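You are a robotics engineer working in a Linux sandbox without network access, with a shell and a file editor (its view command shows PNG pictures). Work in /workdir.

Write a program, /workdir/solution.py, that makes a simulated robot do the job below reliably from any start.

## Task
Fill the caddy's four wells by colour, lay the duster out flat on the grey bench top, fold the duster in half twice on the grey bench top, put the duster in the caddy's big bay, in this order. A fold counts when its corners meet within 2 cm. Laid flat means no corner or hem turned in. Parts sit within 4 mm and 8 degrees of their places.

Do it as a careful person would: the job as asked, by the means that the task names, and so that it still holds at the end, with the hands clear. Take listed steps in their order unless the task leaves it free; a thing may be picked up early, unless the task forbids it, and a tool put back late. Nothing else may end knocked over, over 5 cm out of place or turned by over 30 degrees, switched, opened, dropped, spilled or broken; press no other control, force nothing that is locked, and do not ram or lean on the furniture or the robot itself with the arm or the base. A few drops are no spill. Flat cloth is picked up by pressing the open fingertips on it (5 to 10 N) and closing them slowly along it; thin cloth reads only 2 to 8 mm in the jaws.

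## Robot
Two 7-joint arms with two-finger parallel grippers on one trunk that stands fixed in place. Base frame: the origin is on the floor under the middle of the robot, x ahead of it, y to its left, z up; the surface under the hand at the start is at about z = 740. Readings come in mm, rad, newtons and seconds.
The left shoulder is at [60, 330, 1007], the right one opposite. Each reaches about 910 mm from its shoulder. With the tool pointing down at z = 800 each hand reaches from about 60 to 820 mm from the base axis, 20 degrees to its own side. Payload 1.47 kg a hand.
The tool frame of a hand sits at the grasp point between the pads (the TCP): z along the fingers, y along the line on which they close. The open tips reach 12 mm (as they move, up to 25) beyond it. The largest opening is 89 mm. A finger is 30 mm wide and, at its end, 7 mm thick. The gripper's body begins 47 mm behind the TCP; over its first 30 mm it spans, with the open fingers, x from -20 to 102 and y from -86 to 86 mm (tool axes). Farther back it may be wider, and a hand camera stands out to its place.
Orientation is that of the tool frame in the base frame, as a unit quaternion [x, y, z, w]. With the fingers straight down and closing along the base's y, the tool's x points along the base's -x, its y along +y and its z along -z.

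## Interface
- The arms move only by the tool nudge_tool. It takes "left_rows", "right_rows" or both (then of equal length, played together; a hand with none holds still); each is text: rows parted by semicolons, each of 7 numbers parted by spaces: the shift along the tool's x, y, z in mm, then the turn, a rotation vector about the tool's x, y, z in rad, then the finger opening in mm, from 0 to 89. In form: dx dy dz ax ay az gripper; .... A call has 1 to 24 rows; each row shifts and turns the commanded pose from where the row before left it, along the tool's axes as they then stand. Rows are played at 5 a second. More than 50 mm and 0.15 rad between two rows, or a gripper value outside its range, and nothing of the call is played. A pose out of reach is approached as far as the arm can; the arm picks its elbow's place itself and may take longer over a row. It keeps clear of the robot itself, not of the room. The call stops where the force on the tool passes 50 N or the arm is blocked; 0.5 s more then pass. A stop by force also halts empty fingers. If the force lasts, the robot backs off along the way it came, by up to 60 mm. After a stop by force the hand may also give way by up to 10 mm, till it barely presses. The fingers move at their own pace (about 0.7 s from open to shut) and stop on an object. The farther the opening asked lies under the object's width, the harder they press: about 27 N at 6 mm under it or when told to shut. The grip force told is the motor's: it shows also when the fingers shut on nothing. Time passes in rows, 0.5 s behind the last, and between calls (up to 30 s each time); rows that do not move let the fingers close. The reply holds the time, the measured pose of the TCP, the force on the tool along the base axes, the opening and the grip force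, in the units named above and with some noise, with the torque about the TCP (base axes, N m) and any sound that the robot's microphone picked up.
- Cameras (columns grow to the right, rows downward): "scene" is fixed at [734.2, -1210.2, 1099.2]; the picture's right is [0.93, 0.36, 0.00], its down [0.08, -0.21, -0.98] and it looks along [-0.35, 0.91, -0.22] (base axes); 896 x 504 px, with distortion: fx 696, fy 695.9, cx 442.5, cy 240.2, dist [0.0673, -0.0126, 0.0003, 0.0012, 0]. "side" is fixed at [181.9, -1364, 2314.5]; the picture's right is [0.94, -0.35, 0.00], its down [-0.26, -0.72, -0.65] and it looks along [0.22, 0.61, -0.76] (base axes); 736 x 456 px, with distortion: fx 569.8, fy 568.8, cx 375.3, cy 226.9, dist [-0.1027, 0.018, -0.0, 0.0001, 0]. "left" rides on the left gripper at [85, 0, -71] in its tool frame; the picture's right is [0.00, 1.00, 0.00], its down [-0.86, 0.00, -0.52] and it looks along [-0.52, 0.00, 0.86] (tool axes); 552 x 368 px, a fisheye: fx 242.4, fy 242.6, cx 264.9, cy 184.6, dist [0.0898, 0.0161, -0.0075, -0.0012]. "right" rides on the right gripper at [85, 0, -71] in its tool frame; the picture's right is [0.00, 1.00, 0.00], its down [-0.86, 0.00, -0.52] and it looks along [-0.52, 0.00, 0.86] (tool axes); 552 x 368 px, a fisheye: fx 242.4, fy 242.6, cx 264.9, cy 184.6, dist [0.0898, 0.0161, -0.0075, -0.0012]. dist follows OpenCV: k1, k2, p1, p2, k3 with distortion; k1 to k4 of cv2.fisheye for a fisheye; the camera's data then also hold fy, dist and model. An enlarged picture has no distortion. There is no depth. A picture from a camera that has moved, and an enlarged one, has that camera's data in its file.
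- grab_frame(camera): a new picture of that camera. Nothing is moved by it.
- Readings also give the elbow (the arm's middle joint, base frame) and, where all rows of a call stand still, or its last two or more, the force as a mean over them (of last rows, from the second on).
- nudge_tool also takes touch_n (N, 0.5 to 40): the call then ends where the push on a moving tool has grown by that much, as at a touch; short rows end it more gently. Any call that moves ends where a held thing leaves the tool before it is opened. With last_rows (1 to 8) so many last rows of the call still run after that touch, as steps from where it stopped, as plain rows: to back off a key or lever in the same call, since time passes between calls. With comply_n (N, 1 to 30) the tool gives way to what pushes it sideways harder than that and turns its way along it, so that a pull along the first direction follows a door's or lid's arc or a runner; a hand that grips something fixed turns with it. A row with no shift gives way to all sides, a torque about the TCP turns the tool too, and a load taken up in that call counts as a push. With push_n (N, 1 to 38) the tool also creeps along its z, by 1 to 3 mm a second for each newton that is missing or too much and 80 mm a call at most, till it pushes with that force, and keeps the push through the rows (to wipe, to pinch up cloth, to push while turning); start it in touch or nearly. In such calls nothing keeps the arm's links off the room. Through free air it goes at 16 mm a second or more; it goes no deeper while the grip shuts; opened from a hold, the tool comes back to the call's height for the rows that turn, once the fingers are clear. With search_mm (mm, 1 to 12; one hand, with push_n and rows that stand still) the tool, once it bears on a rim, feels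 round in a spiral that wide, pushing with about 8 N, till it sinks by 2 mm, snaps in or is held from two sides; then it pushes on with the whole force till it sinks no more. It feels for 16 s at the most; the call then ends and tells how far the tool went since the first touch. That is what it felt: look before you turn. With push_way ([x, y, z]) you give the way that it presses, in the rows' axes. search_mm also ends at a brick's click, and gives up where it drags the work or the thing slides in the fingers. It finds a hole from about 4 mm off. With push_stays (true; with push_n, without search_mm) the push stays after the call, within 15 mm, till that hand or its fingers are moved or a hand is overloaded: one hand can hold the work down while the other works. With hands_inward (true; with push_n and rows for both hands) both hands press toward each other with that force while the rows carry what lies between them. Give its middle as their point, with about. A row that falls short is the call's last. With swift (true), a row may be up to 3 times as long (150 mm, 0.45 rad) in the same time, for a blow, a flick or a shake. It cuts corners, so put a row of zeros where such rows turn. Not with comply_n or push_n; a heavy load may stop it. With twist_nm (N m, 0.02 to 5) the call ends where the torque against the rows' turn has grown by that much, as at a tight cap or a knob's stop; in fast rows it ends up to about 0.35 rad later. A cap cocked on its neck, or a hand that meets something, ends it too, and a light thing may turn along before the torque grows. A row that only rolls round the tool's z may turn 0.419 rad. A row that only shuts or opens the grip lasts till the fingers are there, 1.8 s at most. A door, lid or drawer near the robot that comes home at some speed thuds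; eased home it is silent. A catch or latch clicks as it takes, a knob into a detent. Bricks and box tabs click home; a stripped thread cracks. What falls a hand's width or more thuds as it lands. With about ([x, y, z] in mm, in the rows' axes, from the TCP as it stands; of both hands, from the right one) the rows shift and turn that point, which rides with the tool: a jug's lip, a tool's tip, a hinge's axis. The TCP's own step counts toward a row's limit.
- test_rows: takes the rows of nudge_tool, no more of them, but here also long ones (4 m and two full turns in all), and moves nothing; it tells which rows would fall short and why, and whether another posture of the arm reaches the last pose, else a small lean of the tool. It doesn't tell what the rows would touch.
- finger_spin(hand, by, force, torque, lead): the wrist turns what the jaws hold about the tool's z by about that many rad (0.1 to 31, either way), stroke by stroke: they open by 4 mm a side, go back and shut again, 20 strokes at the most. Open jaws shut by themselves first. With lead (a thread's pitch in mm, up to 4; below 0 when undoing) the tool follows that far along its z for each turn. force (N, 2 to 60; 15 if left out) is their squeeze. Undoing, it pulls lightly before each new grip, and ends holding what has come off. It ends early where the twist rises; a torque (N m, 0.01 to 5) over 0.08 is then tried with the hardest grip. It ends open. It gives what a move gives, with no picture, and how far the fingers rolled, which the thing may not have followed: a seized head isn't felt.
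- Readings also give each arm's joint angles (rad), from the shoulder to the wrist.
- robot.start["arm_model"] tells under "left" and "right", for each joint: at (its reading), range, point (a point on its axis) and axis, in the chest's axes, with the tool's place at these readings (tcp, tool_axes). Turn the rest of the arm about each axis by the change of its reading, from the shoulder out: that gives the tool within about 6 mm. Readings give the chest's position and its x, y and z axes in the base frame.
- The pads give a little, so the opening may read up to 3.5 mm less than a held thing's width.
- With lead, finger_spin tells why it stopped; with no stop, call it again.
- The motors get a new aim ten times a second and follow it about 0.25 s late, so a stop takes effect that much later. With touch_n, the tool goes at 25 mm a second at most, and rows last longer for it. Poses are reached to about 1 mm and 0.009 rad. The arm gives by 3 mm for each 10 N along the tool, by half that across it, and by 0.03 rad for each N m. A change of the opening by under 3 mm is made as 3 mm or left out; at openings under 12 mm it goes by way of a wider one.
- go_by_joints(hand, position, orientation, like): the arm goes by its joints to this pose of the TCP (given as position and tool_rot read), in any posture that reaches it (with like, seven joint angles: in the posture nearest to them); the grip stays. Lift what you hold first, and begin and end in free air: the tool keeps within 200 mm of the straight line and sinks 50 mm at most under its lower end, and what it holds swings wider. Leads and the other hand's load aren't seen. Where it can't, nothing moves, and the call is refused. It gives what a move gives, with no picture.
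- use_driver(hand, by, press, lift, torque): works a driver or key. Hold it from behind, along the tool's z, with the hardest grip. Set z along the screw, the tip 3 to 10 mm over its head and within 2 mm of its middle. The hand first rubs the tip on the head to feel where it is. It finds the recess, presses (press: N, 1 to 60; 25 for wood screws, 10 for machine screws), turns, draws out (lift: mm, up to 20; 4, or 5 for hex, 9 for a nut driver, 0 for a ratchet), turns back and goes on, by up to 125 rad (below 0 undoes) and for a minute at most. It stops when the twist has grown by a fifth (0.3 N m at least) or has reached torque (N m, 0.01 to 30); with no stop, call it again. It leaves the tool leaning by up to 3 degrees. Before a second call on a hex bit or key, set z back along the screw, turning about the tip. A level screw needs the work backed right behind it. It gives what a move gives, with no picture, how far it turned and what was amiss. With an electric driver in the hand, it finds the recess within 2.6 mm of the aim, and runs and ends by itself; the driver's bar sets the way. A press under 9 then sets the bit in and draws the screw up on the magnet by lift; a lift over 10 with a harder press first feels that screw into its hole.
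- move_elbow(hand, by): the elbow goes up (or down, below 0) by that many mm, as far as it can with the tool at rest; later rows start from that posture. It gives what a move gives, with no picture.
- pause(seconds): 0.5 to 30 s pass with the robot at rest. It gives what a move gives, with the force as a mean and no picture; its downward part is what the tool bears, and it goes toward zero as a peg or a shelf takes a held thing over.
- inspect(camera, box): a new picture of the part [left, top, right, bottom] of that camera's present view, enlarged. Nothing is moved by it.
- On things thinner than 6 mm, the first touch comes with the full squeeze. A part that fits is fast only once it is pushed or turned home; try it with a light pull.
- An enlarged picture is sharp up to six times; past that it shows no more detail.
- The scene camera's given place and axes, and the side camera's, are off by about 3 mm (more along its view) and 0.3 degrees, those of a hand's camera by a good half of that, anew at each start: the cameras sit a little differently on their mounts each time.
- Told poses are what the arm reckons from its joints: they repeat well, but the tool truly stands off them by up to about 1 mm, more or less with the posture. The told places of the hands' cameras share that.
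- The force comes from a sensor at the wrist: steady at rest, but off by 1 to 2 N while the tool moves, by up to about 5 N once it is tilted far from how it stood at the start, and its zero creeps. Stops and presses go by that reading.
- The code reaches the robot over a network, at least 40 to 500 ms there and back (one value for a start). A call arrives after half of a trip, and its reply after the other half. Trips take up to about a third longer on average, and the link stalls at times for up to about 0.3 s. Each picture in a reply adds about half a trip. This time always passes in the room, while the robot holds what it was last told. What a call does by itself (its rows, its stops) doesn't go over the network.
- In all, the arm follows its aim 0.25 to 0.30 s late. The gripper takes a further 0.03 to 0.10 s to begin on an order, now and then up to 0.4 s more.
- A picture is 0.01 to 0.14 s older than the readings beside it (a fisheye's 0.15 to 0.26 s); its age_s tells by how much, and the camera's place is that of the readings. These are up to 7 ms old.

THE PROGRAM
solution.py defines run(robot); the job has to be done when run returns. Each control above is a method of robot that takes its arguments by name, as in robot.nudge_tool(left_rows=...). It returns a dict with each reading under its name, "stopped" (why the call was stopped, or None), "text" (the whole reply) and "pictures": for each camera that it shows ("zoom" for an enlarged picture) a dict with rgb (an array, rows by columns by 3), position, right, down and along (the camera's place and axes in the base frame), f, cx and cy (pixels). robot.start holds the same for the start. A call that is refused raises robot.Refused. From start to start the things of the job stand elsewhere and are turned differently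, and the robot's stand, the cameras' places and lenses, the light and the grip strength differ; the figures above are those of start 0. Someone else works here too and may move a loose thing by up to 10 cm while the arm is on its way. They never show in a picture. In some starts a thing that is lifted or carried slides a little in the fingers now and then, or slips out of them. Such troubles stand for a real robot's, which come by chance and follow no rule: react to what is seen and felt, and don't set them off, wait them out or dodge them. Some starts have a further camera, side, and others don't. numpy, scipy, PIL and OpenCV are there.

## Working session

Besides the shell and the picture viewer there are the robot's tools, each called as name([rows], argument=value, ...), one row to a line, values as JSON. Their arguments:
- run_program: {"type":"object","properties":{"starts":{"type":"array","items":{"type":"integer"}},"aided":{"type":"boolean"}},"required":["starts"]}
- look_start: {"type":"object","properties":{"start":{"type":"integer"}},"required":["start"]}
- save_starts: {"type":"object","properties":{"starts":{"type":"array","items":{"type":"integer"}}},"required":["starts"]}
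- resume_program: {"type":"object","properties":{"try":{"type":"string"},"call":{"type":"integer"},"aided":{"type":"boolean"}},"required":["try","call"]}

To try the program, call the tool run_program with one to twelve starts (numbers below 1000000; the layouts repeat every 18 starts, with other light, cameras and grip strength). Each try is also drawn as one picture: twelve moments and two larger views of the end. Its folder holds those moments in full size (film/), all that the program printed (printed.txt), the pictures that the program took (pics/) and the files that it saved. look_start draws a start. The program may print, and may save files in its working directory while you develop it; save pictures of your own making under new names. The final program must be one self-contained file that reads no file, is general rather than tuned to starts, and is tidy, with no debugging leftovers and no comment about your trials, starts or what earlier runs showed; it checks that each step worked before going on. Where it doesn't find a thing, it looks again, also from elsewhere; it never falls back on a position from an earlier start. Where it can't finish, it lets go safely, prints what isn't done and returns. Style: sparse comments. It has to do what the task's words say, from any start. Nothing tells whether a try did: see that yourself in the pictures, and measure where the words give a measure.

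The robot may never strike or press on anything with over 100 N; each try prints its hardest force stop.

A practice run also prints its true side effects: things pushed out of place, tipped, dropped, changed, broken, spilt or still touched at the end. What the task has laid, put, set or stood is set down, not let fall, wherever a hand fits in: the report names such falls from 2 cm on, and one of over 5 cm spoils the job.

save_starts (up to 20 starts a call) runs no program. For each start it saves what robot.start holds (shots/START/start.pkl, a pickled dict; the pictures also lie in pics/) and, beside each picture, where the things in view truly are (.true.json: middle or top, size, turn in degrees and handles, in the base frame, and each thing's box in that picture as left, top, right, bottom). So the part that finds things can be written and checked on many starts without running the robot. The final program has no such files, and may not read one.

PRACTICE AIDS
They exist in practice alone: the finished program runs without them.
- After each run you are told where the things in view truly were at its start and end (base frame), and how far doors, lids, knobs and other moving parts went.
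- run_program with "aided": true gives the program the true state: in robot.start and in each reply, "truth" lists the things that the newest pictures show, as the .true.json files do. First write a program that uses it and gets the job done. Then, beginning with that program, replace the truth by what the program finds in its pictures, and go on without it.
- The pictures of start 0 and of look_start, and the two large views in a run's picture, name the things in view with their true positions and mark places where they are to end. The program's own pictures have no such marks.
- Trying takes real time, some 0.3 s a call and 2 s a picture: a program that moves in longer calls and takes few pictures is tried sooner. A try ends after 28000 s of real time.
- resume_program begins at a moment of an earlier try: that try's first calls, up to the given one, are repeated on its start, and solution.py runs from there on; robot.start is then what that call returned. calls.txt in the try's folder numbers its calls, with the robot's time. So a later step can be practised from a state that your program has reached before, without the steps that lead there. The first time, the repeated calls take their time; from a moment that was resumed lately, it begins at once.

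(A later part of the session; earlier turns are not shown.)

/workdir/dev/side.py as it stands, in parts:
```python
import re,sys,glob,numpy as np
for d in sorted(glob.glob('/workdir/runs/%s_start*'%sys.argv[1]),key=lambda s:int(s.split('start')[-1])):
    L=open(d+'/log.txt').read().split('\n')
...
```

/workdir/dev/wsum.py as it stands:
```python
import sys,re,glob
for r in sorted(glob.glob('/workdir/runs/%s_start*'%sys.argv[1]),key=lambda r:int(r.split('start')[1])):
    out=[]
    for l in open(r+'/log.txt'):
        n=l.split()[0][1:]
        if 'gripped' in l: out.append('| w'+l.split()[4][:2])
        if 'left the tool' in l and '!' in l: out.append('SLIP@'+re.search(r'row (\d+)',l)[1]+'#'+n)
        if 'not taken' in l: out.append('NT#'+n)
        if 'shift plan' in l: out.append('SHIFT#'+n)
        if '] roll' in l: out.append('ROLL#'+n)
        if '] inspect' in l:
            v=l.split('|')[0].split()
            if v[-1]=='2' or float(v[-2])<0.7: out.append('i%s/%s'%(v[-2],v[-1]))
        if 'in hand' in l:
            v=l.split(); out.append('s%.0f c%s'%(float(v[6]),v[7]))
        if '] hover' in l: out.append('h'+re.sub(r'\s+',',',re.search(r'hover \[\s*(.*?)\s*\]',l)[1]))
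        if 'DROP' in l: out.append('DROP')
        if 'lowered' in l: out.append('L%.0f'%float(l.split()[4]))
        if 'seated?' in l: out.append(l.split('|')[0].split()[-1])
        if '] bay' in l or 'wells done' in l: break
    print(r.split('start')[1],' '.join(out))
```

run_program(starts=[39,40,41,42,43,44,45,46,47,48,49,50], aided=true)

```text
start 39: the program ran to its end; ended at 812 s after 390 calls; force stops 0; side effects: cd swabs on the floor; cd brush on the floor; picture: runs/035_start39/film.png
truly, at the start (base frame, mm): screen spray middle [540.0, -475.0, 800.0], turned -111.0 degrees; swab tube middle [541.0, -168.0, 789.0], turned 96.0 degrees; dust brush middle [439.0, -160.0, 790.0], turned -111.0 degrees; polish jar middle [446.0, -286.0, 768.0], turned -95.0 degrees; duster middle [620.0, 327.0, 763.0], its own corners [[626.0, 426.0, 746.0], [672.0, 351.0, 743.0], [528.0, 239.0, 741.0], [592.0, 375.0, 781.0]], 17% lying open; grey bench top top [735.0, 20.0, 740.0], turned -90.0 degrees; caddy's big bay top [588.0, -325.0, 744.0], turned -90.0 degrees; cleaning caddy middle [620.0, -325.0, 755.0], turned -90.0 degrees
truly, at the end (base frame, mm): screen spray middle [459.0, 633.0, 750.0], turned 90.0 degrees; swab tube middle [188.0, 614.0, 13.0], turned -74.0 degrees; dust brush middle [420.0, 550.0, 10.0], turned 9.0 degrees; polish jar middle [747.0, 141.0, 762.0], turned -101.0 degrees; duster middle [590.0, 110.0, 745.0], its own corners [[457.0, 256.0, 741.0], [710.0, 250.0, 741.0], [744.0, -27.0, 741.0], [460.0, -23.0, 771.0]], 90% lying open; grey bench top top [735.0, 20.0, 740.0], turned -90.0 degrees; caddy's big bay top [382.0, -87.0, 744.0], turned -41.0 degrees; cleaning caddy middle [403.0, -64.0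, 755.0], turned -41.0 degrees

start 40: the program ran to its end; ended at 860 s after 426 calls; force stops 0; side effects: none; picture: runs/035_start40/film.png
truly, at the start (base frame, mm): screen spray middle [446.0, -302.0, 800.0], turned 163.0 degrees; swab tube middle [599.0, -120.0, 789.0], turned -100.0 degrees; dust brush middle [576.0, -69.0, 790.0], turned -128.0 degrees; polish jar middle [436.0, -18.0, 768.0], turned -1.0 degrees; duster middle [532.0, 388.0, 763.0], its own corners [[545.0, 486.0, 741.0], [590.0, 412.0, 742.0], [426.0, 300.0, 741.0], [521.0, 433.0, 797.0]], 18% lying open; grey bench top top [735.0, 70.0, 740.0], turned -90.0 degrees; caddy's big bay top [588.0, -275.0, 744.0], turned -90.0 degrees; cleaning caddy middle [620.0, -275.0, 755.0], turned -90.0 degrees
truly, at the end (base frame, mm): screen spray middle [716.0, -203.0, 804.0], turned -172.0 degrees; swab tube middle [717.0, -250.0, 793.0], turned -124.0 degrees; dust brush middle [718.0, -293.0, 794.0], turned -65.0 degrees; polish jar middle [717.0, -343.0, 772.0], turned -40.0 degrees; duster middle [668.0, 128.0, 748.0], its own corners [[656.0, 212.0, 746.0], [500.0, 211.0, 749.0], [764.0, 206.0, 741.0], [707.0, -53.0, 766.0]], 43% lying open; grey bench top top [735.0, 70.0, 740.0], turned -90.0 degrees; caddy's big bay top [589.0, -275.0, 744.0], turned -90.0 degrees; cleaning caddy middle [620.0, -275.0, 755.0], turned -90.0 degrees; scrap tray middle [575.0, -648.0, 752.0], turned 0.0 degrees

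start 41: the program ran to its end; ended at 889 s after 396 calls; force stops 0; side effects: none; picture: runs/035_start41/film.png
truly, at the start (base frame, mm): screen spray middle [431.0, -284.0, 800.0], turned -145.0 degrees; swab tube middle [548.0, -404.0, 789.0], turned -22.0 degrees; dust brush middle [455.0, -135.0, 790.0], turned -103.0 degrees; polish jar middle [532.0, -22.0, 768.0], turned 9.0 degrees; duster middle [590.0, 300.0, 760.0], its own corners [[593.0, 408.0, 741.0], [645.0, 334.0, 745.0], [521.0, 185.0, 741.0], [557.0, 359.0, 742.0]], 25% lying open; grey bench top top [735.0, 120.0, 740.0], turned -90.0 degrees; caddy's big bay top [588.0, -225.0, 744.0], turned -90.0 degrees; cleaning caddy middle [620.0, -225.0, 755.0], turned -90.0 degrees; scrap tray middle [575.0, -598.0, 752.0], turned 0.0 degrees
truly, at the end (base frame, mm): screen spray middle [718.0, -152.0, 804.0], turned -152.0 degrees; swab tube middle [718.0, -200.0, 793.0], turned -13.0 degrees; dust brush middle [718.0, -243.0, 794.0], turned -129.0 degrees; polish jar middle [718.0, -293.0, 772.0], turned -24.0 degrees; duster middle [469.0, 158.0, 747.0], its own corners [[526.0, 340.0, 741.0], [616.0, 69.0, 749.0], [391.0, 5.0, 741.0], [417.0, 201.0, 741.0]], 59% lying open; grey bench top top [735.0, 120.0, 740.0], turned -90.0 degrees; caddy's big bay top [589.0, -225.0, 744.0], turned -90.0 degrees; scrap tray middle [575.0, -598.0, 752.0], turned 0.0 degrees; cleaning caddy middle [620.0, -225.0, 755.0], turned -90.0 degrees

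start 42: the program ran to its end; ended at 875 s after 378 calls; force stops 0; side effects: none; picture: runs/035_start42/film.png
truly, at the start (base frame, mm): screen spray middle [516.0, -205.0, 800.0], turned -105.0 degrees; swab tube middle [574.0, -26.0, 789.0], turned -76.0 degrees; dust brush middle [637.0, -53.0, 790.0], turned -124.0 degrees; polish jar middle [535.0, -364.0, 768.0], turned -99.0 degrees; duster middle [666.0, 370.0, 761.0], its own corners [[684.0, 479.0, 748.0], [723.0, 392.0, 744.0], [567.0, 286.0, 741.0], [638.0, 406.0, 786.0]], 18% lying open; grey bench top top [835.0, 70.0, 740.0], turned -90.0 degrees; caddy's big bay top [688.0, -275.0, 744.0], turned -90.0 degrees
truly, at the end (base frame, mm): screen spray middle [817.0, -203.0, 804.0], turned -120.0 degrees; swab tube middle [818.0, -251.0, 793.0], turned -106.0 degrees; dust brush middle [818.0, -292.0, 794.0], turned -109.0 degrees; polish jar middle [817.0, -342.0, 772.0], turned -96.0 degrees; duster middle [732.0, 111.0, 743.0], its own corners [[799.0, -64.0, 759.0], [561.0, 11.0, 741.0], [645.0, 296.0, 743.0], [798.0, 184.0, 742.0]], 82% lying open; grey bench top top [835.0, 70.0, 740.0], turned -90.0 degrees; caddy's big bay top [688.0, -275.0, 744.0], turned -90.0 degrees

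start 43: the program ran to its end; ended at 866 s after 393 calls; force stops 0; side effects: none; picture: runs/035_start43/film.png
truly, at the start (base frame, mm): screen spray middle [628.0, 29.0, 800.0], turned 25.0 degrees; swab tube middle [576.0, -433.0, 789.0], turned 50.0 degrees; dust brush middle [552.0, -155.0, 790.0], turned -71.0 degrees; polish jar middle [645.0, -368.0, 768.0], turned -102.0 degrees; duster middle [699.0, 365.0, 761.0], its own corners [[726.0, 457.0, 741.0], [766.0, 386.0, 745.0], [592.0, 283.0, 741.0], [672.0, 417.0, 741.0]], 23% lying open; grey bench top top [835.0, 120.0, 740.0], turned -90.0 degrees; caddy's big bay top [688.0, -225.0, 744.0], turned -90.0 degrees; cleaning caddy middle [720.0, -225.0, 755.0], turned -90.0 degrees
truly, at the end (base frame, mm): screen spray middle [817.0, -154.0, 804.0], turned -7.0 degrees; swab tube middle [817.0, -201.0, 793.0], turned 61.0 degrees; dust brush middle [818.0, -242.0, 794.0], turned -91.0 degrees; polish jar middle [817.0, -292.0, 772.0], turned -89.0 degrees; duster middle [740.0, 132.0, 745.0], its own corners [[748.0, 200.0, 745.0], [798.0, -49.0, 756.0], [563.0, 60.0, 746.0], [686.0, 318.0, 741.0]], 74% lying open; grey bench top top [835.0, 120.0, 740.0], turned -90.0 degrees; caddy's big bay top [688.0, -225.0, 744.0], turned -90.0 degrees

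start 44: the program ran to its end; ended at 832 s after 360 calls; force stops 0; side effects: none; picture: runs/035_start44/film.png
truly, at the start (base frame, mm): screen spray middle [492.0, -357.0, 800.0], turned 153.0 degrees; swab tube middle [437.0, 70.0, 789.0], turned -46.0 degrees; dust brush middle [427.0, -100.0, 790.0], turned -77.0 degrees; polish jar middle [513.0, 111.0, 768.0], turned -4.0 degrees; duster middle [623.0, 407.0, 763.0], its own corners [[648.0, 505.0, 745.0], [681.0, 422.0, 743.0], [524.0, 328.0, 741.0], [613.0, 468.0, 742.0]], 23% lying open; grey bench top top [735.0, 170.0, 740.0], turned -90.0 degrees; caddy's big bay top [588.0, -175.0, 744.0], turned -90.0 degrees; cleaning caddy middle [620.0, -175.0, 755.0], turned -90.0 degrees
truly, at the end (base frame, mm): screen spray middle [717.0, -102.0, 804.0], turned 155.0 degrees; swab tube middle [718.0, -150.0, 793.0], turned -93.0 degrees; dust brush middle [717.0, -193.0, 794.0], turned -109.0 degrees; polish jar middle [718.0, -243.0, 772.0], turned -49.0 degrees; duster middle [460.0, 224.0, 745.0], its own corners [[556.0, 273.0, 745.0], [416.0, 23.0, 745.0], [600.0, 176.0, 741.0], [459.0, 426.0, 742.0]], 54% lying open; grey bench top top [735.0, 170.0, 740.0], turned -90.0 degrees; caddy's big bay top [589.0, -175.0, 744.0], turned -90.0 degrees; scrap tray middle [575.0, -548.0, 752.0], turned 0.0 degrees; new port board middle [518.0, -685.0, 757.0], turned -90.0 degrees

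start 45: the program ran to its end; ended at 809 s after 341 calls; force stops 0; side effects: none; picture: runs/035_start45/film.png
truly, at the start (base frame, mm): screen spray middle [447.0, -119.0, 800.0], turned 83.0 degrees; swab tube middle [594.0, -116.0, 789.0], turned 49.0 degrees; dust brush middle [509.0, -175.0, 790.0], turned -83.0 degrees; polish jar middle [435.0, -305.0, 768.0], turned 42.0 degrees; duster middle [614.0, 326.0, 761.0], its own corners [[638.0, 425.0, 741.0], [677.0, 342.0, 750.0], [513.0, 245.0, 741.0], [598.0, 388.0, 741.0]], 24% lying open; grey bench top top [735.0, 20.0, 740.0], turned -90.0 degrees; caddy's big bay top [588.0, -325.0, 744.0], turned -90.0 degrees; cleaning caddy middle [620.0, -325.0, 755.0], turned -90.0 degrees
truly, at the end (base frame, mm): screen spray middle [717.0, -253.0, 804.0], turned 55.0 degrees; swab tube middle [718.0, -300.0, 793.0], turned 29.0 degrees; dust brush middle [719.0, -342.0, 794.0], turned -163.0 degrees; polish jar middle [719.0, -392.0, 772.0], turned 47.0 degrees; duster middle [577.0, 82.0, 743.0], its own corners [[720.0, 238.0, 741.0], [692.0, -33.0, 741.0], [445.0, -79.0, 745.0], [425.0, 209.0, 741.0]], 93% lying open; grey bench top top [735.0, 20.0, 740.0], turned -90.0 degrees; caddy's big bay top [589.0, -325.0, 744.0], turned -90.0 degrees; cleaning caddy middle [620.0, -325.0, 755.0], turned -90.0 degrees

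start 46: the program ran to its end; ended at 540 s after 292 calls; force stops 0; side effects: none; picture: runs/035_start46/film.png
truly, at the start (base frame, mm): screen spray middle [465.0, -185.0, 800.0], turned 169.0 degrees; swab tube middle [502.0, -354.0, 789.0], turned -119.0 degrees; dust brush middle [549.0, -124.0, 790.0], turned -59.0 degrees; polish jar middle [514.0, -554.0, 768.0], turned -10.0 degrees; duster middle [594.0, 250.0, 761.0], its own corners [[607.0, 351.0, 741.0], [644.0, 279.0, 748.0], [522.0, 130.0, 741.0], [567.0, 310.0, 741.0]], 25% lying open; grey bench top top [785.0, -30.0, 740.0], turned -90.0 degrees; caddy's big bay top [638.0, -375.0, 744.0], turned -90.0 degrees
truly, at the end (base frame, mm): screen spray middle [766.0, -304.0, 804.0], turned 148.0 degrees; swab tube middle [766.0, -352.0, 793.0], turned -117.0 degrees; dust brush middle [767.0, -392.0, 794.0], turned 9.0 degrees; polish jar middle [768.0, -444.0, 772.0], turned 54.0 degrees; duster middle [502.0, 96.0, 743.0], its own corners [[437.0, -97.0, 746.0], [639.0, 15.0, 741.0], [552.0, 293.0, 741.0], [568.0, 163.0, 752.0]], 62% lying open; grey bench top top [785.0, -30.0, 740.0], turned -90.0 degrees; caddy's big bay top [638.0, -375.0, 744.0], turned -90.0 degrees; cleaning caddy middle [670.0, -375.0, 755.0], turned -90.0 degrees

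start 47: the program ran to its end; ended at 811 s after 395 calls; force stops 0; side effects: none; picture: runs/035_start47/film.png
truly, at the start (base frame, mm): screen spray middle [487.0, -485.0, 800.0], turned -165.0 degrees; swab tube middle [643.0, -188.0, 789.0], turned 140.0 degrees; dust brush middle [526.0, -213.0, 790.0], turned -86.0 degrees; polish jar middle [479.0, -413.0, 768.0], turned 139.0 degrees; duster middle [584.0, 215.0, 759.0], its own corners [[616.0, 315.0, 741.0], [649.0, 229.0, 750.0], [478.0, 126.0, 741.0], [556.0, 257.0, 741.0]], 23% lying open; grey bench top top [785.0, -30.0, 740.0], turned -90.0 degrees; caddy's big bay top [639.0, -375.0, 744.0], turned -90.0 degrees; scrap tray middle [625.0, -748.0, 752.0], turned 0.0 degrees; new port board middle [568.0, -885.0, 757.0], turned -90.0 degrees
truly, at the end (base frame, mm): screen spray middle [767.0, -303.0, 804.0], turned -145.0 degrees; swab tube middle [768.0, -350.0, 793.0], turned 125.0 degrees; dust brush middle [767.0, -393.0, 794.0], turned -100.0 degrees; polish jar middle [767.0, -442.0, 772.0], turned -166.0 degrees; duster middle [628.0, 82.0, 742.0], its own corners [[479.0, 218.0, 741.0], [489.0, -64.0, 744.0], [783.0, -51.0, 741.0], [767.0, 234.0, 741.0]], 97% lying open; grey bench top top [785.0, -30.0, 740.0], turned -90.0 degrees; caddy's big bay top [639.0, -375.0, 744.0], turned -90.0 degrees; cleaning caddy middle [670.0, -375.0, 755.0], turned -90.0 degrees

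start 48: the program ran to its end; ended at 912 s after 394 calls; force stops 1, the hardest at 52 N; side effects: none; picture: runs/035_start48/film.png
truly, at the start (base frame, mm): screen spray middle [345.0, -435.0, 800.0], turned 48.0 degrees; swab tube middle [496.0, -212.0, 789.0], turned 26.0 degrees; dust brush middle [439.0, -211.0, 790.0], turned -104.0 degrees; polish jar middle [330.0, -308.0, 768.0], turned -120.0 degrees; duster middle [422.0, 200.0, 760.0], its own corners [[383.0, 289.0, 742.0], [459.0, 245.0, 747.0], [390.0, 74.0, 741.0], [375.0, 252.0, 750.0]], 25% lying open; grey bench top top [635.0, -30.0, 740.0], turned -90.0 degrees; caddy's big bay top [488.0, -375.0, 744.0], turned -90.0 degrees; cleaning caddy middle [520.0, -375.0, 755.0], turned -90.0 degrees
truly, at the end (base frame, mm): screen spray middle [617.0, -304.0, 804.0], turned 147.0 degrees; swab tube middle [616.0, -351.0, 793.0], turned 11.0 degrees; dust brush middle [618.0, -392.0, 794.0], turned -112.0 degrees; polish jar middle [618.0, -443.0, 772.0], turned -24.0 degrees; duster middle [707.0, 131.0, 747.0], its own corners [[583.0, 19.0, 744.0], [633.0, 292.0, 741.0], [654.0, 180.0, 742.0], [713.0, -17.0, 741.0]], 57% lying open; grey bench top top [635.0, -30.0, 740.0], turned -90.0 degrees; caddy's big bay top [488.0, -375.0, 744.0], turned -90.0 degrees; cleaning caddy middle [520.0, -375.0, 755.0], turned -90.0 degrees

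start 49: the program ran to its end; ended at 809 s after 373 calls; force stops 0; side effects: none; picture: runs/035_start49/film.png
truly, at the start (base frame, mm): screen spray middle [589.0, -520.0, 800.0], turned 28.0 degrees; swab tube middle [632.0, -117.0, 789.0], turned -12.0 degrees; dust brush middle [565.0, -237.0, 790.0], turned -67.0 degrees; polish jar middle [535.0, -336.0, 768.0], turned -91.0 degrees; duster middle [706.0, 189.0, 761.0], its own corners [[664.0, 274.0, 741.0], [744.0, 245.0, 750.0], [690.0, 51.0, 741.0], [653.0, 231.0, 741.0]], 25% lying open; grey bench top top [835.0, -30.0, 740.0], turned -90.0 degrees; caddy's big bay top [688.0, -375.0, 744.0], turned -90.0 degrees
truly, at the end (base frame, mm): screen spray middle [818.0, -302.0, 804.0], turned 48.0 degrees; swab tube middle [818.0, -351.0, 793.0], turned -33.0 degrees; dust brush middle [820.0, -393.0, 794.0], turned -27.0 degrees; polish jar middle [820.0, -442.0, 772.0], turned -92.0 degrees; duster middle [647.0, 182.0, 760.0], its own corners [[684.0, 110.0, 755.0], [642.0, 109.0, 750.0], [647.0, 123.0, 741.0], [721.0, 175.0, 754.0]], 15% lying open; grey bench top top [835.0, -30.0, 740.0], turned -90.0 degrees; caddy's big bay top [690.0, -376.0, 744.0], turned -89.0 degrees

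start 50: the program ran to its end; ended at 806 s after 359 calls; force stops 0; side effects: none; picture: runs/035_start50/film.png
truly, at the start (base frame, mm): screen spray middle [461.0, -358.0, 800.0], turned 159.0 degrees; swab tube middle [481.0, -300.0, 789.0], turned 145.0 degrees; dust brush middle [489.0, 8.0, 790.0], turned -80.0 degrees; polish jar middle [714.0, 117.0, 768.0], turned -31.0 degrees; duster middle [623.0, 455.0, 759.0], its own corners [[649.0, 542.0, 741.0], [689.0, 471.0, 750.0], [518.0, 374.0, 741.0], [599.0, 517.0, 741.0]], 24% lying open; grey bench top top [785.0, 170.0, 740.0], turned -90.0 degrees; caddy's big bay top [638.0, -175.0, 744.0], turned -90.0 degrees; cleaning caddy middle [670.0, -175.0, 755.0], turned -90.0 degrees
truly, at the end (base frame, mm): screen spray middle [767.0, -103.0, 804.0], turned 164.0 degrees; swab tube middle [768.0, -151.0, 793.0], turned 112.0 degrees; dust brush middle [767.0, -192.0, 794.0], turned -119.0 degrees; polish jar middle [768.0, -243.0, 772.0], turned -65.0 degrees; duster middle [493.0, 198.0, 732.0], its own corners [[659.0, 105.0, 744.0], [442.0, 25.0, 691.0], [467.0, 239.0, 741.0], [570.0, 380.0, 742.0]], 71% lying open; grey bench top top [785.0, 170.0, 740.0], turned -90.0 degrees; caddy's big bay top [639.0, -175.0, 744.0], turned -90.0 degrees; scrap tray middle [625.0, -548.0, 752.0], turned 0.0 degrees
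```

```bash
cd /workdir; python3 dev/wsum.py 035; for s in 39 40 41 42 43 44 45 46 47 48 49 50; do echo "== $s"; grep -E '>>|wells done|SUCCESS|gave up|VAR' runs/035_start$s/log.txt | sed -E 's/\[([0-9]+) ([0-9]+)s [0-9]+w\] (>> )?/\2:/' | sed -E "s/VAR \{'open2': ([0-9]+), 'stow': ([0-9])\}/V\1,\2/" | tr '\n' ' '; echo; done
```

```text
39 | w44 s-3 c0.39 h0.7,0.3 L4 0.93 | w18 s-4 c0.27 h1.,-0.8 L4 0.77 | w26 s-2 c0.33 h0.6,-0.6 L4 0.84 i0.71/2 | w34 s-6 c0.44 h0.3,-0.5 L4 0.64
40 | w44 s-1 c0.27 h-0.3,-0.3 L4 0.92 | w18 s-1 c0.28 h0.4,-0.4 L4 0.74 | w26 s-1 c0.30 h-0.6,-0.4 L4 0.87 | w34 SLIP@8#73 i0.90/2 SHIFT#87 | w34 | w34 SLIP@4#108 i0.85/2 SHIFT#122 | w33 SLIP@5#127 i0.87/2 SHIFT#141 | w33 | w33 s-1 c0.50 h-0.5,0.3 L4 0.70
41 | w44 s1 c0.34 h-0.7,0.1 L4 0.92 | w18 s-1 c0.24 h-0.4,-0.2 L4 0.73 | w26 s1 c0.30 h-0.6,0.6 L3 0.90 | w33 s-1 c0.33 h-1.1,0.1 L4 0.73
42 | w44 s1 c0.38 h-1.1,0.1 L4 0.91 | w18 s-0 c0.27 h-0.6,-0.4 L4 0.74 | w26 s1 c0.30 h-0.6,-0.6 L4 0.88 | w33 s1 c0.40 h-1.3,-0.7 L4 0.66
43 SHIFT#19 NT#25 | w44 s-1 c0.35 h-0.9,-0.5 L4 0.91 | w18 s-1 c0.25 h-0.8,-0.6 L4 0.74 | w26 s1 c0.28 h-0.4,0. L4 0.88 | w33 s2 c0.37 h-0.7,-0.3 L4 0.68
44 | w44 s-2 c0.45 h0.1,0.3 L4 0.93 | w18 s-2 c0.25 h-0.2,0.2 L4 0.77 | w26 s-1 c0.33 h0.,0.2 L4 0.88 | w34 s-2 c0.53 h-0.3,0.3 L4 0.70
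45 NT#18 | w44 s-3 c0.50 h1.1,-0.3 L4 0.93 | w18 s-3 c0.28 h0.8,-0.4 L4 0.72 | w26 s-1 c0.33 h0.4,-0.4 L4 0.87 i0.76/2 | w33 s-2 c0.44 h0.1,-0.5 L4 0.66
46 | w44 SLIP@9#21 | w44 SLIP@5#34 | w44 s-1 c0.35 h-0.3,0.3 L3 0.93 i0.76/2 | w17 s-2 c0.26 h0.,-0.2 L4 0.71 | w26 s1 c0.33 h-0.2,-0.2 L4 0.88 | w33 s-0 c0.49 h-0.9,-0.5 L4 0.68
47 SHIFT#23 | w44 | w44 s-2 c0.34 h0.3,-0.5 L4 0.92 i0.76/2 | w17 s-3 c0.26 h1.2,-0.4 L4 0.67 | w26 s-2 c0.32 h0.8,-0.2 L4 0.86 | w33 s-3 c0.50 h0.1,-0.5 L4 0.69
48 | w44 s-0 c0.37 h-0.1,0.3 L4 0.92 | w18 s-2 c0.30 h0.,0. L4 0.79 | w26 s-1 c0.32 h-0.4,0. L4 0.89 | w33 s1 c0.56 h-0.7,0.1 L4 0.70
49 | w44 s-17 c0.16 h4.3,0.3 L32 L30 L32 L31 L31 L29 L32 | w44 s1 c0.42 h-0.9,0.3 L4 0.91 | w18 s-1 c0.28 h-1.,-0.2 L4 0.75 | w26 s-3 c0.28 h-0.8,0. L7 0.89 | w34 s-0 c0.41 h-1.3,0.3 L4 0.68
50 | w44 s-0 c0.37 h-0.7,-0.1 L4 0.92 | w17 s-2 c0.26 h-0.6,0. L4 0.78 | w26 s0 c0.37 h-0.2,0.2 L4 0.89 | w33 s-0 c0.38 h-1.5,0.1 L4 0.73
== 39
124:wells done 131:unfurl 261:unfurl 343:unfurl 430:unfurl 513:unfurl 635:hem 1.02 669:hem 1.00 708:hem 4.01 728:hem 1.68 753:hem 1.12 788:hem 3.89 812:out of time 812:gave up time 
== 40
250:wells done 257:unfurl 299:unfurl 392:unfurl 487:hem 2.15 521:FLAT 521:V62,1 566:fold_first 596:fold_second 637:stow 639:unfurl 693:unfurl 767:unfurl 860:out of time 860:gave up time 
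== 41
136:wells done 143:unfurl 241:unfurl 334:unfurl 457:hem 0.98 495:hem 2.28 527:unfurl 646:hem 2.36 682:FLAT 682:V54,2 723:fold_first 751:fold_second 753:hem 1.07 789:unfurl 889:out of time 889:gave up time 
== 42
136:wells done 143:unfurl 243:hem 1.86 280:hem 4.66 319:FLAT 319:V62,1 367:fold_first 398:fold_second 438:stow 440:unfurl 536:unfurl 639:hem 1.53 674:hem 4.33 709:hem 1.68 744:hem 1.17 777:unfurl 874:out of time 874:gave up time 
== 43
149:wells done 158:unfurl 270:hem 1.48 307:hem 4.60 344:FLAT 344:V54,2 387:fold_first 414:fold_second 416:unfurl 508:hem 1.48 544:hem 1.88 566:unfurl 660:hem 1.88 696:FLAT 696:V46,1 738:fold_first 769:fold_second 770:unfurl 866:out of time 866:gave up time 
== 44
145:wells done 153:unfurl 260:unfurl 361:hem 1.83 396:FLAT 396:V54,0 438:fold_first 464:fold_second 466:unfurl 553:hem 1.63 590:FLAT 590:V62,2 644:fold_first 673:fold_second 715:stow 717:unfurl 832:out of time 832:gave up time 
== 45
185:wells done 195:unfurl 255:unfurl 408:unfurl 500:unfurl 633:unfurl 769:hem 1.39 808:out of time 808:gave up time 
== 46
172:wells done 177:unfurl 217:unfurl 310:hem 2.08 347:FLAT 347:V62,1 384:fold_first 409:fold_second 411:unfurl 540:gave up the duster was not found 
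== 47
157:wells done 162:unfurl 287:hem 0.99 322:hem 2.19 361:hem 4.06 393:hem 4.57 430:FLAT 430:V54,2 466:fold_first 492:fold_second 494:unfurl 614:unfurl 705:hem 1.58 738:hem 4.51 777:hem 4.23 811:out of time 811:gave up time 
== 48
144:wells done 149:unfurl 241:unfurl 328:hem 1.05 366:hem 1.47 400:hem 4.84 438:hem 4.46 480:hem 4.78 518:FLAT 518:V54,2 565:fold_first 597:fold_second 652:stow 654:unfurl 665:unfurl 793:unfurl 911:out of time 911:gave up time 
== 49
229:wells done 234:unfurl 334:hem 1.86 368:FLAT 368:V54,2 421:fold_first 450:fold_second 451:unfurl 542:hem 1.95 579:FLAT 579:V62,0 629:fold_first 660:fold_second 706:stow 708:unfurl 760:unfurl 809:out of time 809:gave up time 
== 50
142:wells done 148:unfurl 238:unfurl 354:unfurl 459:hem 1.66 496:FLAT 496:V54,0 548:fold_first 575:fold_second 577:unfurl 705:unfurl 806:out of time 806:gave up time 
```

```bash
cd /workdir; for s in 40 41 42 43 44 46 47 48 49 50; do echo "== $s"; grep -E 'VAR|size|drawn|in bay|centre|carry failed|fold_|stow' runs/035_start$s/log.txt | sed -E 's/ [0-9]+w\]/]/' | grep -v '>>' | grep -v 'centre' | cut -c1-170; done
```

```text
== 40
[289 521s] VAR {'open2': 62, 'stow': 1}
[304 566s] size 149.3 299.9 0.97 (5 16 287 292 293 298) | TRUE 579,-55,741 579,-60,742 576,232,755 583,238,742 0.5
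[309 580s] drawn 62 53.5 -6.25 | TRUE 580,-32,741 581,-37,742 573,206,755 579,212,742 0.41
[316 596s] size 150.7 159.3 0.96 (7 18 19 21 23 23) | TRUE 575,128,743 570,124,741 566,131,758 558,144,743 0.27
[331 637s] size 140.3 152.6 0.92 (15 18 18 21 35 36) | TRUE 635,-217,745 630,-234,745 654,-210,752 644,-201,745 0.23
[331 637s] in bay 18.1 [-0.1  1.8]
== 41
[242 509s] carry failed stopped in row 3 (right hand): the held thing left the tool; (0.30 2.00)
[244 517s] carry failed None (0.30 2.00)
[314 682s] VAR {'open2': 54, 'stow': 2}
[328 723s] size 147.4 298.6 0.99 (6 10 287 293 295 301) | TRUE 581,-57,743 582,238,741 582,244,742 583,-49,748 0.52
[333 735s] drawn 54 35.5 -3.50 | TRUE 584,-41,745 586,217,741 586,223,742 586,-30,750 0.43
[340 751s] size 164.5 216.1 0.70 (43 105 121 139 172 174) | TRUE 430,54,745 520,201,741 590,123,749 565,89,743 0.29
== 42
[163 319s] VAR {'open2': 62, 'stow': 1}
[178 367s] size 148.4 296.9 0.99 (5 6 291 293 295 297) | TRUE 661,238,744 657,-55,742 653,-59,741 657,236,741 0.51
[183 382s] drawn 62 54.5 -5.50 | TRUE 660,211,745 656,-33,743 652,-40,741 657,210,742 0.42
[190 398s] size 157.0 162.4 0.90 (9 19 24 24 24 41) | TRUE 647,131,746 657,116,741 650,139,744 627,144,747 0.27
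[205 438s] size 148.6 156.6 0.89 (13 23 34 45 49 62) | TRUE 754,-220,745 760,-265,745 754,-254,749 734,-209,745 0.24
[205 438s] in bay 13.4 [ -1.9 -10. ]
== 43
[185 344s] VAR {'open2': 54, 'stow': 2}
[199 387s] size 148.7 302.5 0.99 (5 6 291 295 295 299) | TRUE 660,-47,742 657,-43,741 651,252,741 654,248,745 0.52
[204 399s] drawn 54 37.5 -5.00 | TRUE 663,-31,742 660,-26,741 654,231,741 657,226,744 0.43
[211 414s] size 125.2 212.8 0.80 (9 86 91 124 132 175) | TRUE 639,147,743 570,34,741 580,209,741 637,138,745 0.26
[324 696s] VAR {'open2': 46, 'stow': 1}
[339 738s] size 148.0 307.8 0.97 (11 11 282 292 293 303) | TRUE 648,-54,748 652,-44,745 660,249,741 659,238,741 0.51
[344 753s] drawn 46 33.5 -2.50 | TRUE 652,-37,747 656,-27,744 663,230,741 663,220,741 0.43
[351 769s] size 178.6 205.7 0.72 (21 113 129 133 147 152) | TRUE 562,61,741 648,135,741 669,133,741 536,206,741 0.31
== 44
[194 396s] VAR {'open2': 54, 'stow': 0}
[209 438s] size 147.1 299.8 0.98 (9 9 288 293 297 302) | TRUE 581,304,742 581,295,745 585,2,749 582,7,742 0.51
[214 448s] drawn 54 36.0 -5.00 | TRUE 584,285,742 585,275,745 589,20,749 587,24,742 0.44
[221 464s] size 166.8 239.6 0.67 (21 104 123 133 134 155) | TRUE 492,248,743 567,138,748 583,149,741 473,94,741 0.32
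[274 590s] VAR {'open2': 62, 'stow': 2}
[289 644s] size 147.2 295.9 0.99 (7 9 287 291 295 299) | TRUE 578,304,741 584,9,742 585,5,748 581,296,745 0.52
[294 657s] drawn 62 54.0 -3.00 | TRUE 578,281,742 581,34,742 582,31,747 579,270,745 0.41
[301 673s] size 157.5 161.8 0.92 (10 19 20 32 32 40) | TRUE 578,154,741 546,153,741 572,135,741 582,136,744 0.28
[317 715s] size 143.1 159.5 0.96 (13 20 21 25 25 36) | TRUE 650,-100,745 625,-100,745 642,-119,745 655,-119,747 0.25
[317 715s] in bay 12.2 [-7.  1.]
== 46
[201 347s] VAR {'open2': 62, 'stow': 1}
[216 384s] size 148.6 299.9 0.99 (6 7 288 293 294 299) | TRUE 608,-61,744 608,232,741 611,238,743 611,-56,744 0.53
[221 394s] drawn 62 42.5 -7.00 | TRUE 608,-48,744 610,210,741 614,212,743 610,-37,746 0.43
[228 409s] size 171.2 187.9 0.72 (40 79 83 107 111 131) | TRUE 535,56,743 513,185,741 611,132,741 571,131,741 0.28
== 47
[236 430s] VAR {'open2': 54, 'stow': 2}
[250 466s] size 147.8 297.1 0.99 (5 5 290 291 292 293) | TRUE 605,-56,741 609,-55,743 609,235,745 608,237,741 0.52
[255 477s] drawn 54 37.0 -3.75 | TRUE 608,-41,742 611,-36,745 613,214,745 612,216,741 0.43
[262 492s] size 151.6 235.3 0.70 (9 125 130 138 141 193) | TRUE 524,20,741 613,130,741 614,124,748 520,213,741 0.3
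[308 604s] carry failed None (0.30 2.90)
== 48
[242 518s] VAR {'open2': 54, 'stow': 2}
[257 565s] size 148.4 300.0 0.97 (8 17 286 291 292 297) | TRUE 582,236,741 577,230,741 571,-61,747 586,-56,741 0.5
[262 582s] drawn 54 49.5 -4.00 | TRUE 594,206,741 588,201,741 575,-42,743 588,-36,741 0.41
[269 597s] size 157.5 158.2 0.91 (5 8 12 21 22 23) | TRUE 590,121,742 583,118,741 573,137,741 579,116,742 0.26
[286 652s] size 148.4 154.5 0.92 (6 21 26 30 34 40) | TRUE 574,-314,745 557,-327,745 536,-300,745 551,-326,745 0.24
[286 652s] in bay 1.49 [17.3 -1.6]
== 49
[212 368s] VAR {'open2': 54, 'stow': 2}
[227 421s] size 149.2 303.3 0.98 (8 9 289 296 296 303) | TRUE 659,-58,744 658,-51,741 650,245,741 654,238,744 0.51
[232 434s] drawn 54 38.5 -4.50 | TRUE 665,-37,743 662,-33,741 655,223,741 659,216,744 0.44
[239 450s] size 152.0 230.9 0.73 (28 112 131 140 143 151) | TRUE 641,145,741 523,88,741 570,232,741 661,125,742 0.31
[291 579s] VAR {'open2': 62, 'stow': 0}
[306 629s] size 149.0 297.5 0.99 (3 6 293 294 298 299) | TRUE 655,240,741 653,-58,741 656,-53,742 657,241,743 0.49
[311 644s] drawn 62 47.5 -5.00 | TRUE 658,217,741 655,-40,742 659,-26,742 662,212,743 0.43
[318 660s] size 147.8 164.8 0.95 (4 12 16 18 27 30) | TRUE 647,146,743 647,143,741 658,118,742 653,129,745 0.27
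[333 706s] size 149.1 154.6 0.92 (5 11 14 23 32 37) | TRUE 770,-443,746 766,-445,745 735,-454,747 756,-444,749 0.25
[333 706s] in bay 14.8 [7.2 0.7]
== 50
[125 227s] carry failed None (2.10 0.00)
[237 496s] VAR {'open2': 54, 'stow': 0}
[251 548s] size 149.2 303.4 0.97 (11 15 279 288 294 303) | TRUE 606,1,741 605,16,741 601,304,741 606,295,745 0.5
[256 560s] drawn 54 37.0 -3.00 | TRUE 610,21,741 610,34,741 604,284,741 609,275,746 0.44
[263 575s] size 147.9 225.6 0.67 (27 104 112 118 130 160) | TRUE 561,153,741 499,60,741 481,219,741 585,141,741 0.27
```

```bash
cd /workdir; cat dev/rows.py; ls runs/035_start42 | tr '\n' ' '; echo; ls runs/035_start44 | tr '\n' ' '
```

```text
import sys,glob,cv2,numpy as np,os,re
# rows.py cell maxcols pattern-exclude run dirs...   (jaw readings of the pinch that followed are written in)
cell,cols,ex=int(sys.argv[1]),int(sys.argv[2]),sys.argv[3]
rows=[]
for r in sys.argv[4:]:
    L=open(r+'/log.txt').read().split('\n'); info={}; cur=None
    for l in L:
        if '] >> ' in l: cur=int(l.split()[0][1:]); info[cur]=[l.split('>> ')[1],'']
        elif cur and '] pinched' in l: info[cur][1]+=' '.join('%.1f'%float(v) for v in re.search(r'\((.*?)\)',l)[1].split())+' '
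        elif cur and 'carry failed' in l: info[cur][1]+='X'
    fs=sorted(glob.glob(r+'/v*.png'),key=lambda f:int(os.path.basename(f)[1:].split('_')[0]))
    num=lambda f:int(re.split('[_.]',os.path.basename(f))[1])
    fs=[f for f in fs if not re.search(ex,os.path.basename(f)+' '+info.get(num(f),[''])[0])]
    for k in range(0,len(fs),cols):
        c=np.zeros((cell,cols*cell,3),np.uint8)
        for j,f in enumerate(fs[k:k+cols]):
            a=cv2.imread(f); s=cell/max(a.shape[:2]); a=cv2.resize(a,None,fx=s,fy=s,interpolation=cv2.INTER_AREA)[:cell,:cell]
            cv2.putText(a,r.split('start')[-1]+':%d'%num(f),(2,12),0,0.42,(0,255,255),1)
            cv2.putText(a,info.get(num(f),['',''])[1],(cell-66,12),0,0.42,(0,0,255),1)
            c[:a.shape[0],j*cell:j*cell+a.shape[1]]=a
        rows.append(c)
cv2.imwrite('/workdir/v/a.png',np.vstack(rows))
calls.txt film film.png log.txt pics pics.txt printed.txt solution.py v01_95.png v02_106_air.png v03_109_reach.png v04_119_air.png v05_122_reach.png v06_126_hang2.png v07_134.png v08_141_hang2.png v09_149.png v10_157_hang2.png v11_163.png v12_171_hang.png v13_178.png v14_185_hang.png v15_190.png v16_199_hang.png v17_205.png v18_207.png v19_219_air.png v20_222_reach.png v21_232_air.png v22_235_reach.png v23_239_hang2.png v24_246.png v25_257_air.png v26_260_reach.png v27_270_air.png v28_273_reach.png v29_278_hang2.png v30_284.png v31_291_hang2.png v32_297.png v33_304_hang2.png v34_311.png v35_318_hang2.png v36_325.png v37_332_hang2.png v38_338.png v39_349_air.png v40_352_reach.png v41_362_air.png v42_365_reach.png v43_370_hang2.png v44_378.png 
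calls.txt film film.png log.txt pics pics.txt printed.txt solution.py v01_99.png v02_110_air.png v03_113_reach.png v04_123_air.png v05_126_reach.png v06_130_hang2.png v07_141.png v08_152_air.png v09_155_reach.png v10_165_air.png v11_168_reach.png v12_173_hang2.png v13_181.png v14_188_hang2.png v15_194.png v16_202_hang.png v17_209.png v18_216_hang.png v19_221.png v20_223.png v21_234_air.png v22_237_reach.png v23_247_air.png v24_250_reach.png v25_254_hang2.png v26_261.png v27_268_hang2.png v28_274.png v29_282_hang.png v30_289.png v31_296_hang.png v32_301.png v33_310_hang.png v34_317.png v35_319.png v36_331_air.png v37_334_reach.png v38_344_air.png v39_347_reach.png v40_352_hang2.png v41_360.png 
```

```bash
cd /workdir; cat > dev/foldm.py <<'EOF'
import sys,glob,cv2,numpy as np,os,re
rows=[]
for spec in sys.argv[1:]:
    r,n=spec.split(':'); r=glob.glob('/workdir/runs/'+r)[0]; n=int(n)
    fs=sorted(glob.glob(r+'/v*.png'),key=lambda f:int(os.path.basename(f)[1:].split('_')[0]))
    num=lambda f:int(re.split('[_.]',os.path.basename(f))[1])
    fs=[f for f in fs if num(f)>=n][:5]
    c=np.zeros((300,1500,3),np.uint8)
    for j,f in enumerate(fs):
        a=cv2.imread(f)
        if 'hang' not in f: a=a[50:350,50:350]
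        s=300/max(a.shape[:2]); a=cv2.resize(a,None,fx=s,fy=s,interpolation=cv2.INTER_AREA)[:300,:300]
        cv2.putText(a,r.split('start')[-1]+':%d'%num(f),(2,14),0,0.5,(0,255,255),1)
        c[:a.shape[0],j*300:j*300+a.shape[1]]=a
    rows.append(c)
cv2.imwrite('/workdir/v/a.png',np.vstack(rows))
EOF
python3 dev/foldm.py 035_start40:304 035_start42:178 035_start44:289 035_start48:257 035_start49:306
```

```text
(no output)
```

View /workdir/v/a.png

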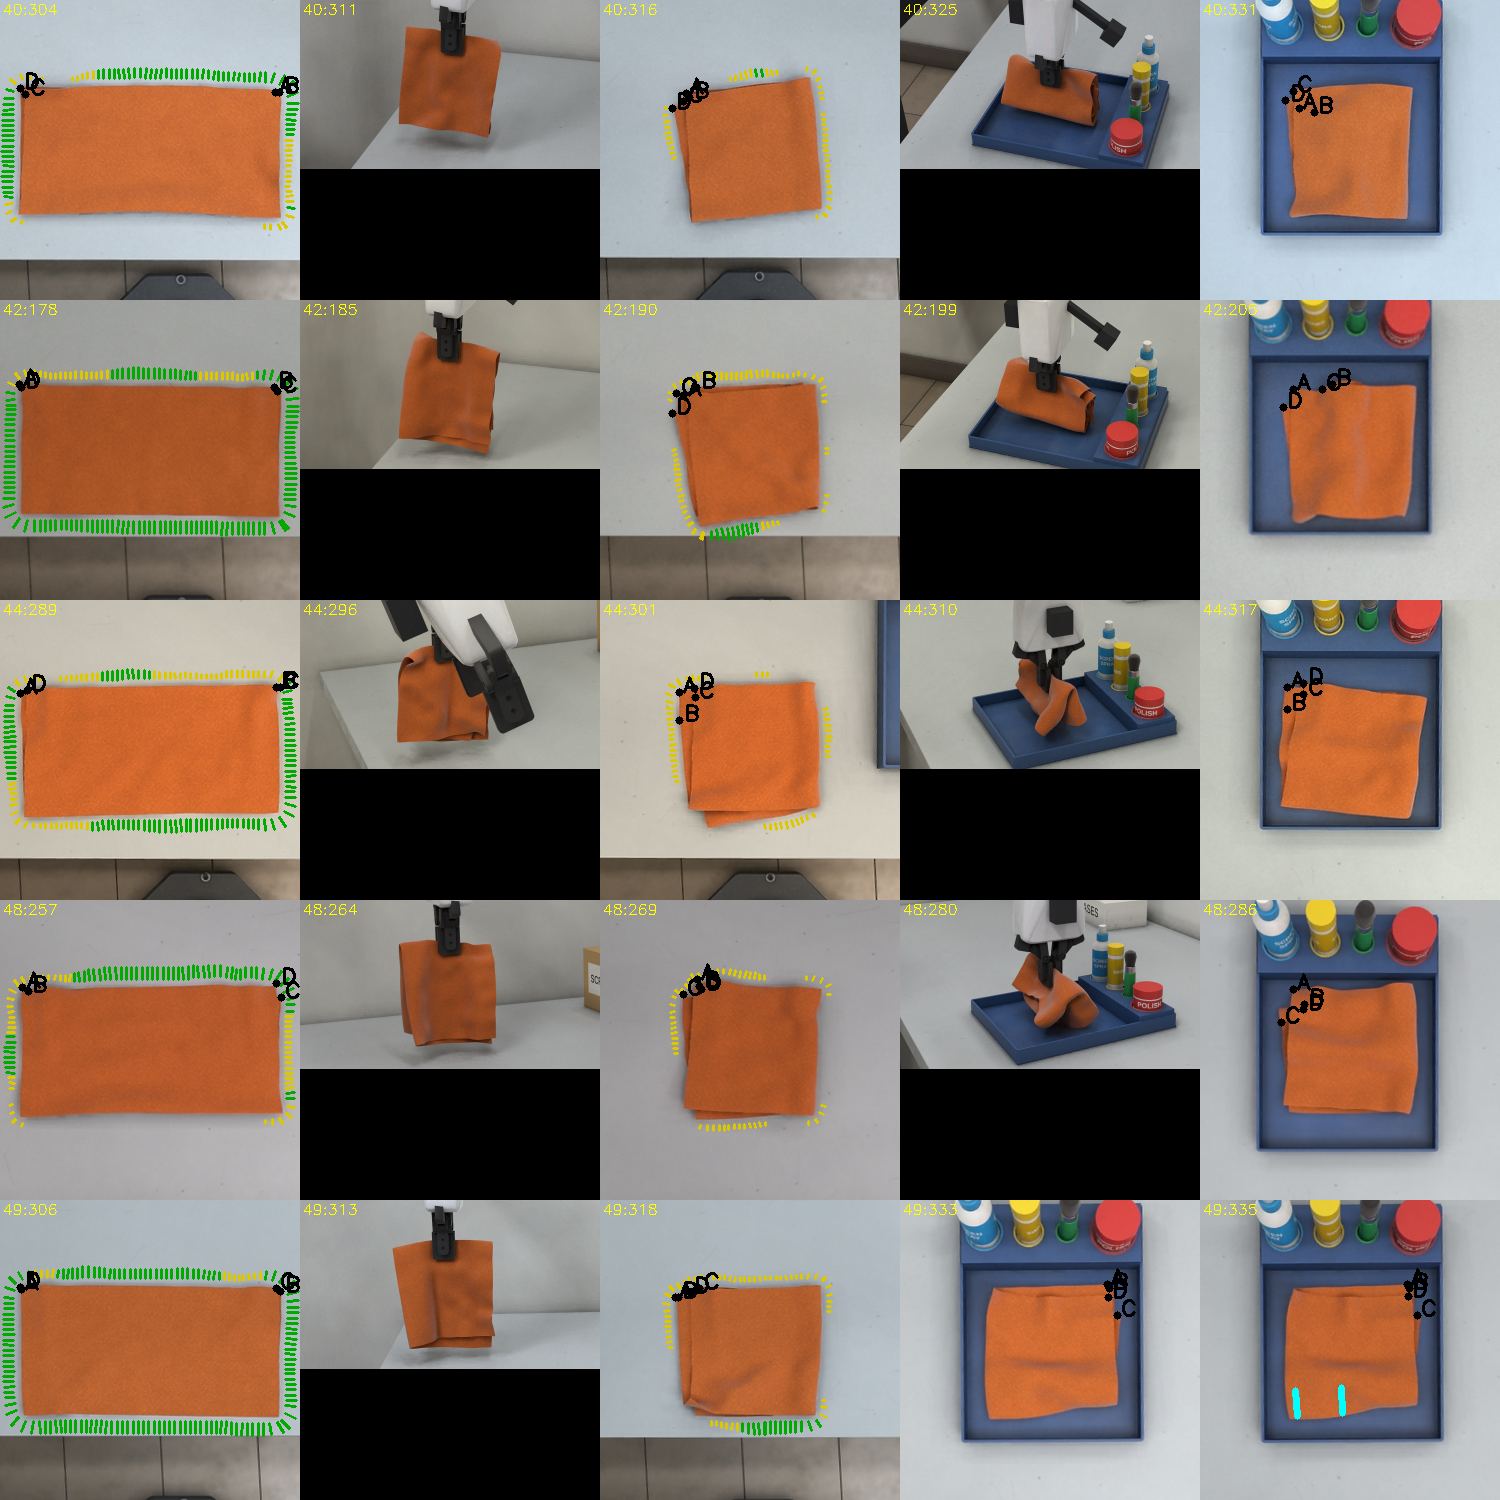

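```bash
cd /workdir; for sn in 40:304 42:178 44:289 48:257 49:306; do s=${sn%:*}; n=${sn#*:}; echo "== $s"; awk -v n=$n '{k=substr($1,2)+0} k>=n && k<=n+29' runs/035_start$s/log.txt | grep -E 'centre|pinched|drawn|hang|touch|size' | sed -E 's/ [0-9]+s [0-9]+w\]/]/' | cut -c1-150; done
```

```text
== 40
[304] size 149.3 299.9 0.97 (5 16 287 292 293 298) | TRUE 579,-55,741 579,-60,742 576,232,755 583,238,742 0.5
[306] centre left [513.3  89.5] -0.64 [-154.  147.] -1.10 | TRUE 579,-55,741 579,-60,742 576,232,755 583,238,742 0.5
[307] touch left [513.3  89.1] -0.64 0 -3.20
[308] pinched (6.00)
[309] drawn 62 53.5 -6.25 | TRUE 580,-32,741 581,-37,742 573,206,755 579,212,742 0.41
[311] hang | TRUE 570,258,772 570,250,770 559,296,774 553,280,761 0.09
[316] size 150.7 159.3 0.96 (7 18 19 21 23 23) | TRUE 575,128,743 570,124,741 566,131,758 558,144,743 0.27
[322] touch right [509.5  55.5] 7.03 0 -5.30
[323] pinched (6.00)
[325] hang | TRUE 658,-269,762 654,-274,754 649,-252,778 644,-255,762 0.09
[331] size 140.3 152.6 0.92 (15 18 18 21 35 36) | TRUE 635,-217,745 630,-234,745 654,-210,752 644,-201,745 0.23
== 42
[178] size 148.4 296.9 0.99 (5 6 291 293 295 297) | TRUE 661,238,744 657,-55,742 653,-59,741 657,236,741 0.51
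[180] centre left [585.3  88.2] -0.81 [-150.5  150. ] -2.10 | TRUE 661,238,744 657,-55,742 653,-59,741 657,236,741 0.51
[181] touch left [585.3  92.1] -0.81 0 -3.00
[182] pinched (6.00)
[183] drawn 62 54.5 -5.50 | TRUE 660,211,745 656,-33,743 652,-40,741 657,210,742 0.42
[185] hang | TRUE 640,295,773 650,244,770 646,246,755 620,269,755 0.09
[190] size 157.0 162.4 0.90 (9 19 24 24 24 41) | TRUE 647,131,746 657,116,741 650,139,744 627,144,747 0.27
[196] touch right [583.5  54. ] 5.80 0 -4.80
[197] pinched (6.80)
[199] hang | TRUE 741,-258,766 754,-278,751 746,-268,748 725,-259,752 0.11
[205] size 148.6 156.6 0.89 (13 23 34 45 49 62) | TRUE 754,-220,745 760,-265,745 754,-254,749 734,-209,745 0.24
== 44
[289] size 147.2 295.9 0.99 (7 9 287 291 295 299) | TRUE 578,304,741 584,9,742 585,5,748 581,296,745 0.52
[291] centre left [512.7 154.6] 1.46 [-146.5  142.5] 0.30 | TRUE 578,304,741 584,9,742 585,5,748 581,296,745 0.52
[292] touch left [512.7 154.3] 1.46 0 -2.80
[293] pinched (3.60)
[294] drawn 62 54.0 -3.00 | TRUE 578,281,742 581,34,742 582,31,747 579,270,745 0.41
[296] hang | TRUE 572,272,755 544,271,758 564,260,766 576,286,775 0.08
[301] size 157.5 161.8 0.92 (10 19 20 32 32 40) | TRUE 578,154,741 546,153,741 572,135,741 582,136,744 0.28
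[307] touch right [510.1  71.6] 93.6 0 -5.60
[308] pinched (8.80)
[310] hang | TRUE 606,-100,760 594,-99,780 594,-118,758 612,-124,761 0.1
[317] size 143.1 159.5 0.96 (13 20 21 25 25 36) | TRUE 650,-100,745 625,-100,745 642,-119,745 655,-119,747 0.25
== 48
[257] size 148.4 300.0 0.97 (8 17 286 291 292 297) | TRUE 582,236,741 577,230,741 571,-61,747 586,-56,741 0.5
[259] centre left [510.6  89.8] -0.29 [-151.5  145. ] -1.00 | TRUE 582,236,741 577,230,741 571,-61,747 586,-56,741 0.5
[260] touch left [510.5  89.6] -0.29 0 -2.10
[261] pinched (6.50)
[262] drawn 54 49.5 -4.00 | TRUE 594,206,741 588,201,741 575,-42,743 588,-36,741 0.41
[264] hang | TRUE 581,278,777 573,271,782 559,226,758 565,226,767 0.08
[269] size 157.5 158.2 0.91 (5 8 12 21 22 23) | TRUE 590,121,742 583,118,741 573,137,741 579,116,742 0.26
[276] touch right [509.2  60.1] 90.4 0 -5.00
[277] pinched (6.80)
[280] hang | TRUE 512,-316,770 502,-321,770 483,-302,766 497,-325,746 0.11
[286] size 148.4 154.5 0.92 (6 21 26 30 34 40) | TRUE 574,-314,745 557,-327,745 536,-300,745 551,-326,745 0.24
== 49
[306] size 149.0 297.5 0.99 (3 6 293 294 298 299) | TRUE 655,240,741 653,-58,741 656,-53,742 657,241,743 0.49
[308] centre left [585.3  92.3] -0.52 [-149.   148.5] -0.80 | TRUE 655,240,741 653,-58,741 656,-53,742 657,241,743 0.49
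[309] touch left [585.3  94.8] -0.52 0 -2.70
[310] pinched (5.20)
[311] drawn 62 47.5 -5.00 | TRUE 658,217,741 655,-40,742 659,-26,742 662,212,743 0.43
[313] hang | TRUE 642,279,753 646,270,753 653,251,775 645,280,771 0.08
[318] size 147.8 164.8 0.95 (4 12 16 18 27 30) | TRUE 647,146,743 647,143,741 658,118,742 653,129,745 0.27
[324] touch right [585.5  28.5] -0.10 0 -2.40
[325] pinched (6.80)
[333] size 149.1 154.6 0.92 (5 11 14 23 32 37) | TRUE 770,-443,746 766,-445,745 735,-454,747 756,-444,749 0.25
```

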